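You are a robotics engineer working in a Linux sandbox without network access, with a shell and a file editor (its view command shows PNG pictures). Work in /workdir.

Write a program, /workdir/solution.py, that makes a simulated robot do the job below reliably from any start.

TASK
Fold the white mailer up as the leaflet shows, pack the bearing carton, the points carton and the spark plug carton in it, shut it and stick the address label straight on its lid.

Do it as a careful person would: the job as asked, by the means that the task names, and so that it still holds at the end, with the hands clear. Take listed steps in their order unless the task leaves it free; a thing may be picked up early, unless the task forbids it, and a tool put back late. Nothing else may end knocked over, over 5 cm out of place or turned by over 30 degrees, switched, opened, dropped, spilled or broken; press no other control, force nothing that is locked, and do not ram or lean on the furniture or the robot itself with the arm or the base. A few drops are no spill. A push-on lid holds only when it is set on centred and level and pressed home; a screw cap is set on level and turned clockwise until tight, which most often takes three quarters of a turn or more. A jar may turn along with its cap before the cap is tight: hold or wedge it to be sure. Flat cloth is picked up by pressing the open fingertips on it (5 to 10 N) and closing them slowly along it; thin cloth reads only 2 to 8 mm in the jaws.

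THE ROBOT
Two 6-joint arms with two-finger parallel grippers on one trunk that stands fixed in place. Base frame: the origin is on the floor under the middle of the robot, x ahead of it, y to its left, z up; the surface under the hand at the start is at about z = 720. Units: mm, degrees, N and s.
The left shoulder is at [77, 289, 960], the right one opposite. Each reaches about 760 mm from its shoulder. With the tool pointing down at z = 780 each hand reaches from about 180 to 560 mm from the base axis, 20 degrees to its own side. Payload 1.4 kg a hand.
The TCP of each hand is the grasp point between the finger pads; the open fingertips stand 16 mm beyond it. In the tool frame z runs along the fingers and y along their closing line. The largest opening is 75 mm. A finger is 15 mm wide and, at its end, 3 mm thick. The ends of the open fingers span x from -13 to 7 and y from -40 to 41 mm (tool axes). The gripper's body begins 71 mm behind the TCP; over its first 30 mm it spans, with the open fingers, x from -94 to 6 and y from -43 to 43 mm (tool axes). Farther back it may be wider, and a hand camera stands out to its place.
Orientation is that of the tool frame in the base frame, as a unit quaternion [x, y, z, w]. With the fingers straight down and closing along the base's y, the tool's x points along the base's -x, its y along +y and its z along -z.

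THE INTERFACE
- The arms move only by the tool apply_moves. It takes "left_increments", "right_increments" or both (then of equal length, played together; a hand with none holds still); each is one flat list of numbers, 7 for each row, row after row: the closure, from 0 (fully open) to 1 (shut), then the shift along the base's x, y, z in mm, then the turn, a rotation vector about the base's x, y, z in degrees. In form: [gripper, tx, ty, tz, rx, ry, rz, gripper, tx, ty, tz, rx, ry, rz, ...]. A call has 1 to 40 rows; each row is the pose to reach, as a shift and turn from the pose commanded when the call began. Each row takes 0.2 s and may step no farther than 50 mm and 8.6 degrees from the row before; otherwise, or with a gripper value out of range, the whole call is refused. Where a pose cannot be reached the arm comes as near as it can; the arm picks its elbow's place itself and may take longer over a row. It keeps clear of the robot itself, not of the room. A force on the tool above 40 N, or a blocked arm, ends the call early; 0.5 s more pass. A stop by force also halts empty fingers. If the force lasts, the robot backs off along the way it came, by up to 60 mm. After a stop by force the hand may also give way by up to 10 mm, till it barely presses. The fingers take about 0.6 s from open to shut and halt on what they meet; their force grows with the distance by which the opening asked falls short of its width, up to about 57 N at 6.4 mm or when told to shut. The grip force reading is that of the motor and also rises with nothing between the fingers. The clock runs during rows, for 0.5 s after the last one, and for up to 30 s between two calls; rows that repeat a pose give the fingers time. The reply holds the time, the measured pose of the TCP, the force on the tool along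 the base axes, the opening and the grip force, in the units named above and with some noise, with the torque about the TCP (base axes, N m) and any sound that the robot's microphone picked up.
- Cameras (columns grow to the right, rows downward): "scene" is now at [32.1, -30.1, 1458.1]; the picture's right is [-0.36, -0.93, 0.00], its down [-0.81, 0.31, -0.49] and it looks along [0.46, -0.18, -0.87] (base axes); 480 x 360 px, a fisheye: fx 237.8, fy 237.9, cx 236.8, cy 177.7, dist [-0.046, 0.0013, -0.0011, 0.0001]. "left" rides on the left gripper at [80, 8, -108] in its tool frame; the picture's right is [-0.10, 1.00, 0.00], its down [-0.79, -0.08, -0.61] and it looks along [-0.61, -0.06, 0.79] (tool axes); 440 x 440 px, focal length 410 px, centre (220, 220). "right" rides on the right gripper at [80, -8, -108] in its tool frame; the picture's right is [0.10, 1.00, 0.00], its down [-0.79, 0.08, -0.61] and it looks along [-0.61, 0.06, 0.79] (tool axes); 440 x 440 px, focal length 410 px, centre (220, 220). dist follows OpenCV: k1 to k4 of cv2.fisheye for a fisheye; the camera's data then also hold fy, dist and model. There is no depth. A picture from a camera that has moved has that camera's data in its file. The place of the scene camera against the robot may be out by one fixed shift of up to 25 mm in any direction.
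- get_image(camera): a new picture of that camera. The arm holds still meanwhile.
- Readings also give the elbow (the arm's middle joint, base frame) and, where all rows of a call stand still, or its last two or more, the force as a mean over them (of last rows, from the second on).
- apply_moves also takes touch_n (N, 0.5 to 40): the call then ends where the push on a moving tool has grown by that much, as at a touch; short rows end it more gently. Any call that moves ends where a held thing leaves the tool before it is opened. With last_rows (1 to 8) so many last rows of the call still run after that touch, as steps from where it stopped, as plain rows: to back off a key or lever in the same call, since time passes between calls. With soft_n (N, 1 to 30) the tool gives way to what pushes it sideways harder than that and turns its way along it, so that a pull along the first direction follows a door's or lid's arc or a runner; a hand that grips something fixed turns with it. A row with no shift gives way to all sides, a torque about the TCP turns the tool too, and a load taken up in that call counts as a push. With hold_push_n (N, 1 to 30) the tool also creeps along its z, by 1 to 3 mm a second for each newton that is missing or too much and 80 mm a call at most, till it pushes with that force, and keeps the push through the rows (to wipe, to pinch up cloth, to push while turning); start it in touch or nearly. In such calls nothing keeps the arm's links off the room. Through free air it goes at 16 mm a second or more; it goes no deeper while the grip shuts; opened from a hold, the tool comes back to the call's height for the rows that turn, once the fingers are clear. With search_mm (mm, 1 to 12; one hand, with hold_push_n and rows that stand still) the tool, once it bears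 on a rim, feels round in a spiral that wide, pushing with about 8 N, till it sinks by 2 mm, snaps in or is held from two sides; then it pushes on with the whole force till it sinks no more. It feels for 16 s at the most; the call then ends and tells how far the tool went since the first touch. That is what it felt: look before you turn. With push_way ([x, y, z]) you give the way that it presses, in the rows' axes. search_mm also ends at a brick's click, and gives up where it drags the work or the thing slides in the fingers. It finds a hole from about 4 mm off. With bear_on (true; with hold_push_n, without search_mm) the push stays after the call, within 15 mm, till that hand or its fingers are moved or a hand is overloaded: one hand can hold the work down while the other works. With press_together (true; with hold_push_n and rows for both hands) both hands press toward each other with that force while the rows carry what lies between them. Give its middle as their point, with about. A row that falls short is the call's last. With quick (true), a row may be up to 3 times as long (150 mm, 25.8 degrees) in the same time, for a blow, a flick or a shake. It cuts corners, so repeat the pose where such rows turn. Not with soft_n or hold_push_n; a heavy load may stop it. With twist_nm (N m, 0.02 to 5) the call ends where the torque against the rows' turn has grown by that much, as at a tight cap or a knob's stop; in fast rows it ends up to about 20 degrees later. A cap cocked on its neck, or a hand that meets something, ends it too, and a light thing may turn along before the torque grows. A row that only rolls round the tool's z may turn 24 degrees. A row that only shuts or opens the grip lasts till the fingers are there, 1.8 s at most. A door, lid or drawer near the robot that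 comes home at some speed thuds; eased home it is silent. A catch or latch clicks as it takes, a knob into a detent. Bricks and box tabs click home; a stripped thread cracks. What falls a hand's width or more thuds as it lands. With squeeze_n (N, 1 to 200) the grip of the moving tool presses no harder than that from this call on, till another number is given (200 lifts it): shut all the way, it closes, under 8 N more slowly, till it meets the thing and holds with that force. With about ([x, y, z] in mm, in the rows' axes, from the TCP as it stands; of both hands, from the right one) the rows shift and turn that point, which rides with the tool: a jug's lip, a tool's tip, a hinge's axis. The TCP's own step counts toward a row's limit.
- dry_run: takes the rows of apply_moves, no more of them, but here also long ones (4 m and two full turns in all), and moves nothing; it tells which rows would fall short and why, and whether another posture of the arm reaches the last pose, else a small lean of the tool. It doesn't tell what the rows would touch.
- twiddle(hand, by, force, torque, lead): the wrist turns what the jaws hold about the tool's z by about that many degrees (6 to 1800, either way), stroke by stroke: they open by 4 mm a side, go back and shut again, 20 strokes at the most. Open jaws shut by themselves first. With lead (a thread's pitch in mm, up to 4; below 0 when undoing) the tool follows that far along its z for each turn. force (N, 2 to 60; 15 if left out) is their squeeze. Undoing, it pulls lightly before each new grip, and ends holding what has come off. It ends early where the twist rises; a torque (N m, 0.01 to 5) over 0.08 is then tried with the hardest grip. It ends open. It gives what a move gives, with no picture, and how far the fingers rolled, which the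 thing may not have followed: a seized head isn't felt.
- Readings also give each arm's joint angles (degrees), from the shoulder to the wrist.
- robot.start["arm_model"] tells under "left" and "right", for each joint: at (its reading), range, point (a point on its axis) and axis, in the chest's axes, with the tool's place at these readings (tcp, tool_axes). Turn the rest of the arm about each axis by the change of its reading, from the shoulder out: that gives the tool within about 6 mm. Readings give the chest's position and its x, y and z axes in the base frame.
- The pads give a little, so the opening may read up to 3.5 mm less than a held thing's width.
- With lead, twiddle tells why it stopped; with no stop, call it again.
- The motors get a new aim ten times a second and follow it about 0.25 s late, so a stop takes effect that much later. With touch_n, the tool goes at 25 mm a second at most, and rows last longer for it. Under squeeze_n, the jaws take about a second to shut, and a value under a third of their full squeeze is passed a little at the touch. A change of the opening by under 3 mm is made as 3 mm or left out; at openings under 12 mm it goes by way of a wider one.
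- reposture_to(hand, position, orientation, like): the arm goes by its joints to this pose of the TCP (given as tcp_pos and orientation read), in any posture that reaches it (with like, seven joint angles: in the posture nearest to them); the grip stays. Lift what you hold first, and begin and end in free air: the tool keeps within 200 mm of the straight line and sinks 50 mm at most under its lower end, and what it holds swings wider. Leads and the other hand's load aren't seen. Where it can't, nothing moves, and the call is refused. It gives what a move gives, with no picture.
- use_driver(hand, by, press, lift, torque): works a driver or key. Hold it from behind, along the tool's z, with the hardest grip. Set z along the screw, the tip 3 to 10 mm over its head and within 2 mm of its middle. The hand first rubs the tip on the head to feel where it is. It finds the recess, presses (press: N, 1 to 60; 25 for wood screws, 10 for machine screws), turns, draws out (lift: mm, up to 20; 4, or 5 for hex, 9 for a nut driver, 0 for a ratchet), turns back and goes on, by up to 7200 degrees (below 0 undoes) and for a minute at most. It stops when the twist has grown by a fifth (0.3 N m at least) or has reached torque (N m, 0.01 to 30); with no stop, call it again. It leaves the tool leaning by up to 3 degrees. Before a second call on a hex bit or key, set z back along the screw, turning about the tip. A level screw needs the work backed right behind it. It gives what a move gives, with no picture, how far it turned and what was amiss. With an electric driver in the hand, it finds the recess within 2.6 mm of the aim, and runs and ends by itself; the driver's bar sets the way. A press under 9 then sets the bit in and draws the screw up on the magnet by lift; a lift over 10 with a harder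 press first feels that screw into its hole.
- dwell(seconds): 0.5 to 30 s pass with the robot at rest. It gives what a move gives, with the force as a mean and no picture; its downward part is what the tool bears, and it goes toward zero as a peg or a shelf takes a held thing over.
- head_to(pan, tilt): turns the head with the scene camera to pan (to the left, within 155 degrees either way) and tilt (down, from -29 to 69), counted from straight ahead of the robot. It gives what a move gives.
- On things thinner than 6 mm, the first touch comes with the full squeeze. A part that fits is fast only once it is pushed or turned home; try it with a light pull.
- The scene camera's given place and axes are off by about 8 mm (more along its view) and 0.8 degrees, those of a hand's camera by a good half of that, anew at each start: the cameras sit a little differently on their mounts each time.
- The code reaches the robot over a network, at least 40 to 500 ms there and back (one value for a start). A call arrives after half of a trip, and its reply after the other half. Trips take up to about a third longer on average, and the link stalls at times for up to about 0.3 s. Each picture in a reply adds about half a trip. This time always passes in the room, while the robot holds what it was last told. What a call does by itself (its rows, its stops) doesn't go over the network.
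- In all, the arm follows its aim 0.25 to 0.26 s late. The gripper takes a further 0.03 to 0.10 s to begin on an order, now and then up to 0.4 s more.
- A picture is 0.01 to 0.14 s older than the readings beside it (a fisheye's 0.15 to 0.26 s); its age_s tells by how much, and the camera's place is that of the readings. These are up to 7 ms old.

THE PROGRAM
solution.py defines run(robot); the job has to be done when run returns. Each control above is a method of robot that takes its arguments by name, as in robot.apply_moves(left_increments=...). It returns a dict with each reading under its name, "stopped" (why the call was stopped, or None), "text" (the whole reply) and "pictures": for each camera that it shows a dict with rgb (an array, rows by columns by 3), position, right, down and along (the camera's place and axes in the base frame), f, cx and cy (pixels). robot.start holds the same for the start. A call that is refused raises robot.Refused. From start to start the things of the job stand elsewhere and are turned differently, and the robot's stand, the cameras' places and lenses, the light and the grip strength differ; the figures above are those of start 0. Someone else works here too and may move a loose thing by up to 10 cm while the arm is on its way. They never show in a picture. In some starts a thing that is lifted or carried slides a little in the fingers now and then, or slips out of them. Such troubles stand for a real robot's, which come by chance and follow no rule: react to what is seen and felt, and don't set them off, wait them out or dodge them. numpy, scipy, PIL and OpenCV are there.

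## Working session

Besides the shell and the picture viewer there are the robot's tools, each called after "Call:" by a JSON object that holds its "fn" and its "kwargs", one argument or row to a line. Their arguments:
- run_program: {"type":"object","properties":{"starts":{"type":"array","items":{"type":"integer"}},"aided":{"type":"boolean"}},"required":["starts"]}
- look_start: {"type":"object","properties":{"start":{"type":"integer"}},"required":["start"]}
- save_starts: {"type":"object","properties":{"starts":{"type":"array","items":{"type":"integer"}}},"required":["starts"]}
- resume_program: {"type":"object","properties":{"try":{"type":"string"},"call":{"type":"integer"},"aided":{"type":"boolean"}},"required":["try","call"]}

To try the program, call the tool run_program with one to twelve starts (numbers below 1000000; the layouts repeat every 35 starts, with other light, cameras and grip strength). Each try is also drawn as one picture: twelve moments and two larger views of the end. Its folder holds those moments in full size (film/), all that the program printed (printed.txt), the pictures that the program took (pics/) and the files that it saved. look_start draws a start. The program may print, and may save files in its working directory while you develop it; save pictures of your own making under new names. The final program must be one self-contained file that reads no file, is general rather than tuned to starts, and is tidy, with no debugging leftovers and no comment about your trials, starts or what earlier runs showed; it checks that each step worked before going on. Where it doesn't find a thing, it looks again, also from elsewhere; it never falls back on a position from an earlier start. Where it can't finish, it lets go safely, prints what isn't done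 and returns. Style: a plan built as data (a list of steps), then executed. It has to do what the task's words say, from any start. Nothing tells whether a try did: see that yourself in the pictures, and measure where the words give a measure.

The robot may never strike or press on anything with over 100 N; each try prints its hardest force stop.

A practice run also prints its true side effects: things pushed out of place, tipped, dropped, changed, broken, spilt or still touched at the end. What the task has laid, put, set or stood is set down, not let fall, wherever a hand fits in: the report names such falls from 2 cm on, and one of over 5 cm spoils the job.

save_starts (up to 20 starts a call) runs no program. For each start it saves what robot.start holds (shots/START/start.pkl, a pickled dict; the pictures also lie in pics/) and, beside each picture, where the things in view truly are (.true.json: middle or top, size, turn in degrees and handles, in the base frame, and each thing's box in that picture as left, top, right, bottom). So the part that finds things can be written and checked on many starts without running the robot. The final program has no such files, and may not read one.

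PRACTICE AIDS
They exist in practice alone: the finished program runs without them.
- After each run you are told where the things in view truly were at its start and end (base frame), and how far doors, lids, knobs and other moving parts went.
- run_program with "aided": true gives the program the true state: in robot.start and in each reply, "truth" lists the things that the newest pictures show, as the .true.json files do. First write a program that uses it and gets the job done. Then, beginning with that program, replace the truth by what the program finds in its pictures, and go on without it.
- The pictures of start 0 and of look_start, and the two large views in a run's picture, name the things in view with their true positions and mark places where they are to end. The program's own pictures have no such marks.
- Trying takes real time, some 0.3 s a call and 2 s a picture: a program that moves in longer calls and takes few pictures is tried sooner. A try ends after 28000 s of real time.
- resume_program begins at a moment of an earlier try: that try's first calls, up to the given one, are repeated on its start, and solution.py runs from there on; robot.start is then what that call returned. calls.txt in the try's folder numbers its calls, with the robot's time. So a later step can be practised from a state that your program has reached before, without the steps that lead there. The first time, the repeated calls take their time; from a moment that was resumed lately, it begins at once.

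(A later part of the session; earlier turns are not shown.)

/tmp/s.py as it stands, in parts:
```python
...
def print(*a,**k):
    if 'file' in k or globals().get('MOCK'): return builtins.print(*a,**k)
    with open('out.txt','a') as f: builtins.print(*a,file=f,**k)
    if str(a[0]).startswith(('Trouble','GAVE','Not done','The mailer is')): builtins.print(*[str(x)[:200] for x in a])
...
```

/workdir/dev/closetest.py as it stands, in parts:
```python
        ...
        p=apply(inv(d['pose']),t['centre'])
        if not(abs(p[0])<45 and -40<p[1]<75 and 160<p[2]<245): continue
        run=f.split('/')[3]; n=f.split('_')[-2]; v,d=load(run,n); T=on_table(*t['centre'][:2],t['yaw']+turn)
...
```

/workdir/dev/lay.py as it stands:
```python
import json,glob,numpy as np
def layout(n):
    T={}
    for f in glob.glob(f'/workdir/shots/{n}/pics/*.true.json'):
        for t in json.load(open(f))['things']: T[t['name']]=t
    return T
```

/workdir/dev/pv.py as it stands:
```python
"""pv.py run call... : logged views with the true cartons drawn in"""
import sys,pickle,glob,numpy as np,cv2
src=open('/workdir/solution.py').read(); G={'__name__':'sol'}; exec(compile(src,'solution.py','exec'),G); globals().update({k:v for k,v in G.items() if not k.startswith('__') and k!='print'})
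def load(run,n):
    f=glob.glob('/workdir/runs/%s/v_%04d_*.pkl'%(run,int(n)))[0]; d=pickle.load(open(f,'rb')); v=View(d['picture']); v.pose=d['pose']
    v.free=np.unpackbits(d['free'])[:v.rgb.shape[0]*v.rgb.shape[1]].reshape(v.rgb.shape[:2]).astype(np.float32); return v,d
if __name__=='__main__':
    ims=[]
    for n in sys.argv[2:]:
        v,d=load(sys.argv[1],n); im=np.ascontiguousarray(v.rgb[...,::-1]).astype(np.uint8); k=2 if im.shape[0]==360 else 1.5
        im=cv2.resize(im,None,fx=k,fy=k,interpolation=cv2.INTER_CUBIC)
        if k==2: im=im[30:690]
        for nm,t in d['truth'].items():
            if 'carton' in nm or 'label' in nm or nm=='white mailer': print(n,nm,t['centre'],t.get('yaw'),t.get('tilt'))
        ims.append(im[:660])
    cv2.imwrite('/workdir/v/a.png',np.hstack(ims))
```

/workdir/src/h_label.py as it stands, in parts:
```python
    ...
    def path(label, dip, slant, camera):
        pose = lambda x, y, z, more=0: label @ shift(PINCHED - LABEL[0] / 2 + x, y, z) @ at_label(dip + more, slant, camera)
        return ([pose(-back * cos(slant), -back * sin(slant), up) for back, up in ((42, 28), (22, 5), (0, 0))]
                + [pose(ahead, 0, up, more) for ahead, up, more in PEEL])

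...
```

```bash
cd /workdir; sed -i 's/if not(abs(p\[0\])<45 and -40<p\[1\]<75 and 160<p\[2\]<245): continue/if not(abs(p[0])<50 and -95<p[1]<20 and 160<p[2]<235) or int(f.split("_")[-2])<70: continue/' dev/closetest.py; python3 dev/closetest.py "10[23]"
```

```text
103_start10 0073 beari hid 0.00 [-9.7 -2.3  2.9  0.6] [-9.8 -2.3  2.9  0.6] (np.float64(0.9), 0.5)
103_start10 0109 point hid 0.00 [-10.2   0.8   0.9   0.1] [-10.2   0.8   0.9   0.1] (np.float64(1.0), 0.54)
103_start10 0149 spark hid 0.00 [-12.3   0.7   4.    0.3] [-12.3   0.7   4.4   0.4] (np.float64(0.84), 0.66)
103_start10 0974 beari hid 0.00 [-16.6  -1.9   1.2   0.2] [-16.6  -1.9   1.2   0.2] (np.float64(1.0), 0.68)
103_start10 1021 point hid 0.04 [-11.2   1.9   1.4   0. ] [-11.2   1.9   1.4   0.1] (np.float64(1.0), 0.51)
103_start10 1074 spark hid 0.00 [-19.6  -3.4   4.2   0.1] [-19.6  -3.4   4.2   0.1] (np.float64(0.9), 0.73)
103_start22 0075 point hid 0.00 [-11.   -0.3   0.4  -0.5] [-11.   -0.3   0.4  -0.4] (np.float64(1.0), 0.53)
103_start22 0111 spark hid 0.00 [-11.1  -3.9   1.6  -0.3] [-11.1  -3.9   1.8  -0.4] (np.float64(0.97), 0.64)
103_start22 0520 spark hid 0.00 [-10.9  -4.1   3.7  -0.5] [-10.9  -4.1   3.7  -0.5] (np.float64(0.99), 0.64)
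103_start22 1019 beari hid 0.00 [-9.6 -7.  -0.2  0.1] [-9.6 -6.9 -0.2  0.1] (np.float64(1.0), 0.68)
103_start23 0071 beari hid 0.00 [-2.6  3.4  4.3  0.3] [-2.6  3.4  4.3  0.3] (np.float64(0.97), 0.54)
103_start23 0118 beari hid 0.00 [-3.9  4.5  4.   0.2] [-3.9  4.5  4.   0.2] (np.float64(0.95), 0.54)
103_start23 1052 beari hid 0.00 [-3.4 -0.   3.9 -0.3] [-3.4 -0.   4.  -0.3] (np.float64(1.0), 0.54)
103_start23 1091 beari hid 0.00 [-5.6  1.3  1.1 -0.4] [-5.6  1.3  1.1 -0.4] (np.float64(1.0), 0.42)
103_start23 1143 point hid 0.00 [-2.1  3.2 -0.6  0.4] [-2.1  3.2 -0.6  0.4] (np.float64(0.98), 0.53)
103_start23 1180 point hid 0.00 [-3.9  4.3  2.3  0.2] [-3.8  4.3  2.2  0.2] (np.float64(1.0), 0.48)
103_start23 1217 point hid 0.00 [-1.5  3.6  0.8  0.2] [-1.5  3.6  0.8  0.2] (np.float64(0.89), 0.5)
103_start23 1254 point hid 0.00 [-1.9  4.5  0.9 -0.1] [-1.9  4.5  0.9 -0.1] (np.float64(1.0), 0.49)
103_start23 1301 spark hid 0.00 [-5.3  1.8  2.9  0.6] [-5.3  1.8  2.9  0.6] (np.float64(0.99), 0.73)
103_start24 0076 beari hid 0.00 [ 2.  -5.2  1.5 -0.9] [ 2.  -5.2  1.5 -0.9] (np.float64(0.98), 0.54)
103_start24 0844 point hid 0.00 [-3.4 -4.6  2.5 -0.2] [-3.4 -4.5  2.4 -0.2] (np.float64(1.0), 0.55)
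103_start24 1138 beari hid 0.00 [ 2.  -5.8  1.3 -0.6] [ 1.9 -5.8  1.4 -0.6] (np.float64(1.0), 0.7)
103_start24 1186 point hid 0.00 [-8.3 -5.1  0.2 -1. ] [-8.3 -5.1  0.2 -1. ] (np.float64(1.0), 0.51)
103_start24 1239 spark hid 0.00 [ 3.2 -7.4  2.7 -0.5] [ 3.2 -7.4  2.7 -0.5] (np.float64(0.96), 0.74)
103_start24 1262 spark hid 0.00 [ 3.7 -8.5  2.6 -1. ] [ 3.7 -8.4  2.5 -1. ] (np.float64(0.99), 0.75)
103_start26 0073 spark hid 0.00 [ 2.6 -5.6  2.7 -0.2] [ 2.6 -5.6  2.6 -0.2] (np.float64(0.99), 0.64)
103_start26 0111 beari hid 0.00 [ 0.2 -3.4  2.9 -0.5] [ 0.2 -3.4  2.9 -0.5] (np.float64(1.0), 0.63)
103_start26 0933 beari hid 0.00 [ 3.  -5.5 -0.3  0.4] [ 3.  -5.5 -0.3  0.4] (np.float64(1.0), 0.68)
103_start26 0979 beari hid 0.00 [ 3.  -6.7  0.2 -0.4] [ 2.9 -6.7  0.2 -0.3] (np.float64(1.0), 0.67)
103_start26 1028 point hid 0.89 [ 1.8 -6.  -0.  -1.2] [ 1.8 -6.  -0.  -1.2] (np.float64(1.0), 0.23)
103_start26 1050 point hid 0.85 [ 2.6 -4.5  1.6 -0.9] [ 2.6 -4.4  1.7 -0.8] (np.float64(0.96), 0.24)
103_start26 1073 point hid 0.87 [ 1.1 -7.   0.  -0.7] [ 1.1 -7.2 -0.1 -0.8] (np.float64(0.96), 0.23)
103_start26 1096 point hid 0.86 [ 0.8 -7.8 -0.  -0.6] [ 0.8 -7.8  0.  -0.6] (np.float64(0.92), 0.21)
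103_start26 1116 point hid 0.87 [ 2.5 -6.   0.  -0.6] [ 2.5 -6.1 -0.  -0.6] (np.float64(1.0), 0.26)
103_start29 0076 beari hid 0.00 [3.8 4.7 3.2 0.8] [3.8 4.7 3.2 0.8] (np.float64(0.97), 0.54)
103_start29 0469 beari hid 0.00 [4.2 3.4 2.2 1. ] [4.2 3.4 2.3 1.1] (np.float64(0.92), 0.53)
103_start30 0074 spark hid 0.00 [-3.4 -5.3  8.3  0. ] [-3.4 -5.3  8.4 -0. ] (np.float64(0.88), 0.62)
103_start31 0076 spark hid 0.00 [ 5.8 -3.3  1.8 -0.1] [ 5.8 -3.3  1.9 -0. ] (np.float64(1.0), 0.65)
103_start31 0445 beari hid 0.00 [ 3.2 -2.6  2.5 -0.1] [ 3.2 -2.6  2.5 -0.1] (np.float64(1.0), 0.52)
103_start32 0084 beari hid 0.00 [-3.2 -0.4  1.2 -0.5] [-3.2 -0.4  1.2 -0.5] (np.float64(0.92), 0.57)
103_start32 0124 point hid 0.00 [-4.6  1.4  0.2 -0.4] [-4.6  1.3  0.2 -0.4] (np.float64(1.0), 0.54)
103_start33 0075 point hid 0.00 [-6.1  0.2  3.4 -0.3] [-6.1  0.2  3.4 -0.3] (np.float64(0.99), 0.51)
103_start33 0112 spark hid 0.00 [-4.5  1.8  8.4 -1. ] [-4.6  2.1  8.8 -0.9] (np.float64(0.96), 0.64)
103_start33 1157 beari hid 0.00 [-2.9 -4.8 -0.5 -1.3] [-2.8 -4.5 -0.5 -1.2] (np.float64(1.0), 0.46)
103_start33 1209 point hid 0.00 [-7.4  2.8  0.4 -0.6] [-7.4  2.8  0.4 -0.7] (np.float64(1.0), 0.51)
103_start33 1262 spark hid 0.00 [-6.1 -5.7  2.4 -0.4] [-6.1 -5.7  2.4 -0.4] (np.float64(0.97), 0.74)
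103_start34 0075 spark hid 0.00 [-9.7  0.2  3.3 -1.1] [-9.7  0.2  3.3 -1.1] (np.float64(0.83), 0.65)
103_start34 1098 beari hid 0.00 [-9.7 -2.9  3.4 -0.5] [-9.8 -2.9  3.4 -0.4] (np.float64(1.0), 0.69)
103_start34 1148 point hid 0.00 [-7.7 -0.  -0.1 -0.5] [-7.7 -0.1 -0.2 -0.5] (np.float64(0.95), 0.48)
103_start34 1200 spark hid 0.00 [-11.    1.3   4.9  -0.1] [-11.    1.3   4.8  -0.1] (np.float64(0.88), 0.73)
103_start34 1243 spark hid 0.00 [-12.6  -0.1   5.2  -0.2] [-12.6  -0.1   5.2  -0.2] (np.float64(0.86), 0.74)
103_start34 1266 spark hid 0.00 [-13.    0.    5.3  -0.1] [-12.9  -0.    5.3  -0.1] (np.float64(0.87), 0.75)
103_start34 1289 spark hid 0.00 [-12.8   0.1   5.5  -0. ] [-12.8   0.2   5.5  -0. ] (np.float64(0.89), 0.74)
103_start34 1312 spark hid 0.00 [-12.9  -0.3   5.   -0.1] [-12.9  -0.3   5.   -0.1] (np.float64(0.87), 0.74)
```

```bash
cd /workdir; (python3 -u dev/mock.py 11,27 | grep -v "gripped\|set down\|BLOCK" > /tmp/m1.txt &  python3 -u dev/mock.py 10,34 | grep -v "gripped\|set down\|BLOCK" > /tmp/m2.txt; wait); cat /tmp/m1.txt /tmp/m2.txt; cat dev/x.py
```

```text
#### layout 11 [(416, 70, -84), (415, 30, -88), (395, 160, -86), (440, 0, -90)]
   aside bearing carton [428. 300.] 72 -> [420. 400.] 110 left 10 52
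    drag [416.  70.] -84
   prise press 22.0 -20
   prise press 22.0 -20
   prise press 22.0 20
   prise press 18.3 -26
    shove left [395. 160.] -86
    shove left [440.   0.] -90
   aside points carton [ 315. -310.] 95 -> [ 400. -440.] -20 right -3 40
   label 30 [30, -1] 3.8 [ 0.  0. -6.] 0.0 1
   13 s
#### layout 27 [(416, 20, -90), (415, 10, -90), (395, 110, -87), (440, 0, -90)]
    drag [428.  71.] -127
    drag [416.  20.] -90
   prise press 22.0 -20
   prise press 22.0 -20
   prise press 22.0 20
   prise press 15.4 -34
   aside bearing carton [529. 338.] -27 -> [440. 380.] 20 left 10 52
    shove left [395. 110.] -87
    shove left [440.   0.] -90
   aside spark plug carton [720. 284.] 49 -> [420. 320.] 0 left -24 24
  FAILED 15 pack the spark plug carton the left hand can't reach [710. 284. 825.] [('pack', 1589), ('move_aside', 1560), ('pick', 1467), ('close_look', 1454), ('swing_to', 1177)]
   label 30 [5, 1] 7.0 [ 0.  0. -6.] 0.0 1
   13 s
#### layout 10 [(416, 20, -90), (415, 10, -90), (395, 30, -89), (440, 0, -90)]
   aside bearing carton [230. 126.] 79 -> [400. 400.] 20 left 10 52
   aside points carton [ 468. -229.] -148 -> [ 540. -320.] 180 right 11 40
   aside spark plug carton [269. 331.] -75 -> [340. 480.] 40 left 12 24
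    drag [416.  20.] -90
   prise press 22.0 -20
   prise press 22.0 -20
   prise press 22.0 20
   prise press 15.4 -34
    shove right [395.  30.] -89
    shove right [440.   0.] -90
   label 35 [60, -1] -4.5 [ 0.  0. -6.] 0.0 1
   14 s
#### layout 34 [(416, 20, -90), (415, 10, -90), (395, 50, -89), (440, 0, -90)]
   aside spark plug carton [280. 291.] -53 -> [340. 360.] -40 left 12 24
    drag [425. -49.] -46
    drag [416.  20.] -90
   prise press 22.0 -20
   prise press 22.0 -20
   prise press 22.0 20
   prise press 15.4 -34
    shove right [395.  50.] -89
    shove right [440.   0.] -90
   label 30 [5, 1] 7.0 [ 0.  0. -6.] 0.0 1
   13 s
def run(robot):
    go(robot)
```

```bash
cd /workdir; python3 - <<'E'
import sys; sys.path.insert(0,'dev')
from lay import layout
import numpy as np
for n in range(35):
    T=layout(n); out=[]
    for k,t in T.items():
        if 'carton' in k:
            c=t['centre']; r=np.hypot(c[0]-60,abs(c[1])-300)
            if r>520 or r<190: out.append((k[:5],c[:2],round(t['yaw']),round(r)))
    miss=[k for k in ('bearing carton','points carton','spark plug carton','address label') if k not in T]
    if out or miss: print(n,out,miss)
E
ls shots/27/pics
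```

```text
4 [('point', [580.0, -206.0], -93, 528)] []
15 [('beari', [687.0, 134.0], 5, 649), ('spark', [585.0, 192.0], 161, 536)] []
16 [('spark', [661.0, 353.0], -44, 603)] []
17 [('beari', [676.0, 241.0], 115, 619), ('point', [573.0, -191.0], 141, 524), ('spark', [626.0, 393.0], 44, 574)] []
18 [('beari', [612.0, 225.0], 66, 557)] []
20 [] ['bearing carton']
21 [('beari', [583.0, 246.0], -21, 526)] []
26 [('beari', [580.0, 225.0], 2, 525)] []
27 [('spark', [720.0, 284.0], 49, 660)] []
28 [('beari', [593.0, 340.0], 23, 534)] []
31 [('beari', [583.0, 279.0], 85, 523)] ['points carton']
34 [] ['address label']
000_left.json
000_left.png
000_left.true.json
000_right.json
000_right.png
000_right.true.json
000_scene.json
000_scene.png
000_scene.true.json
```

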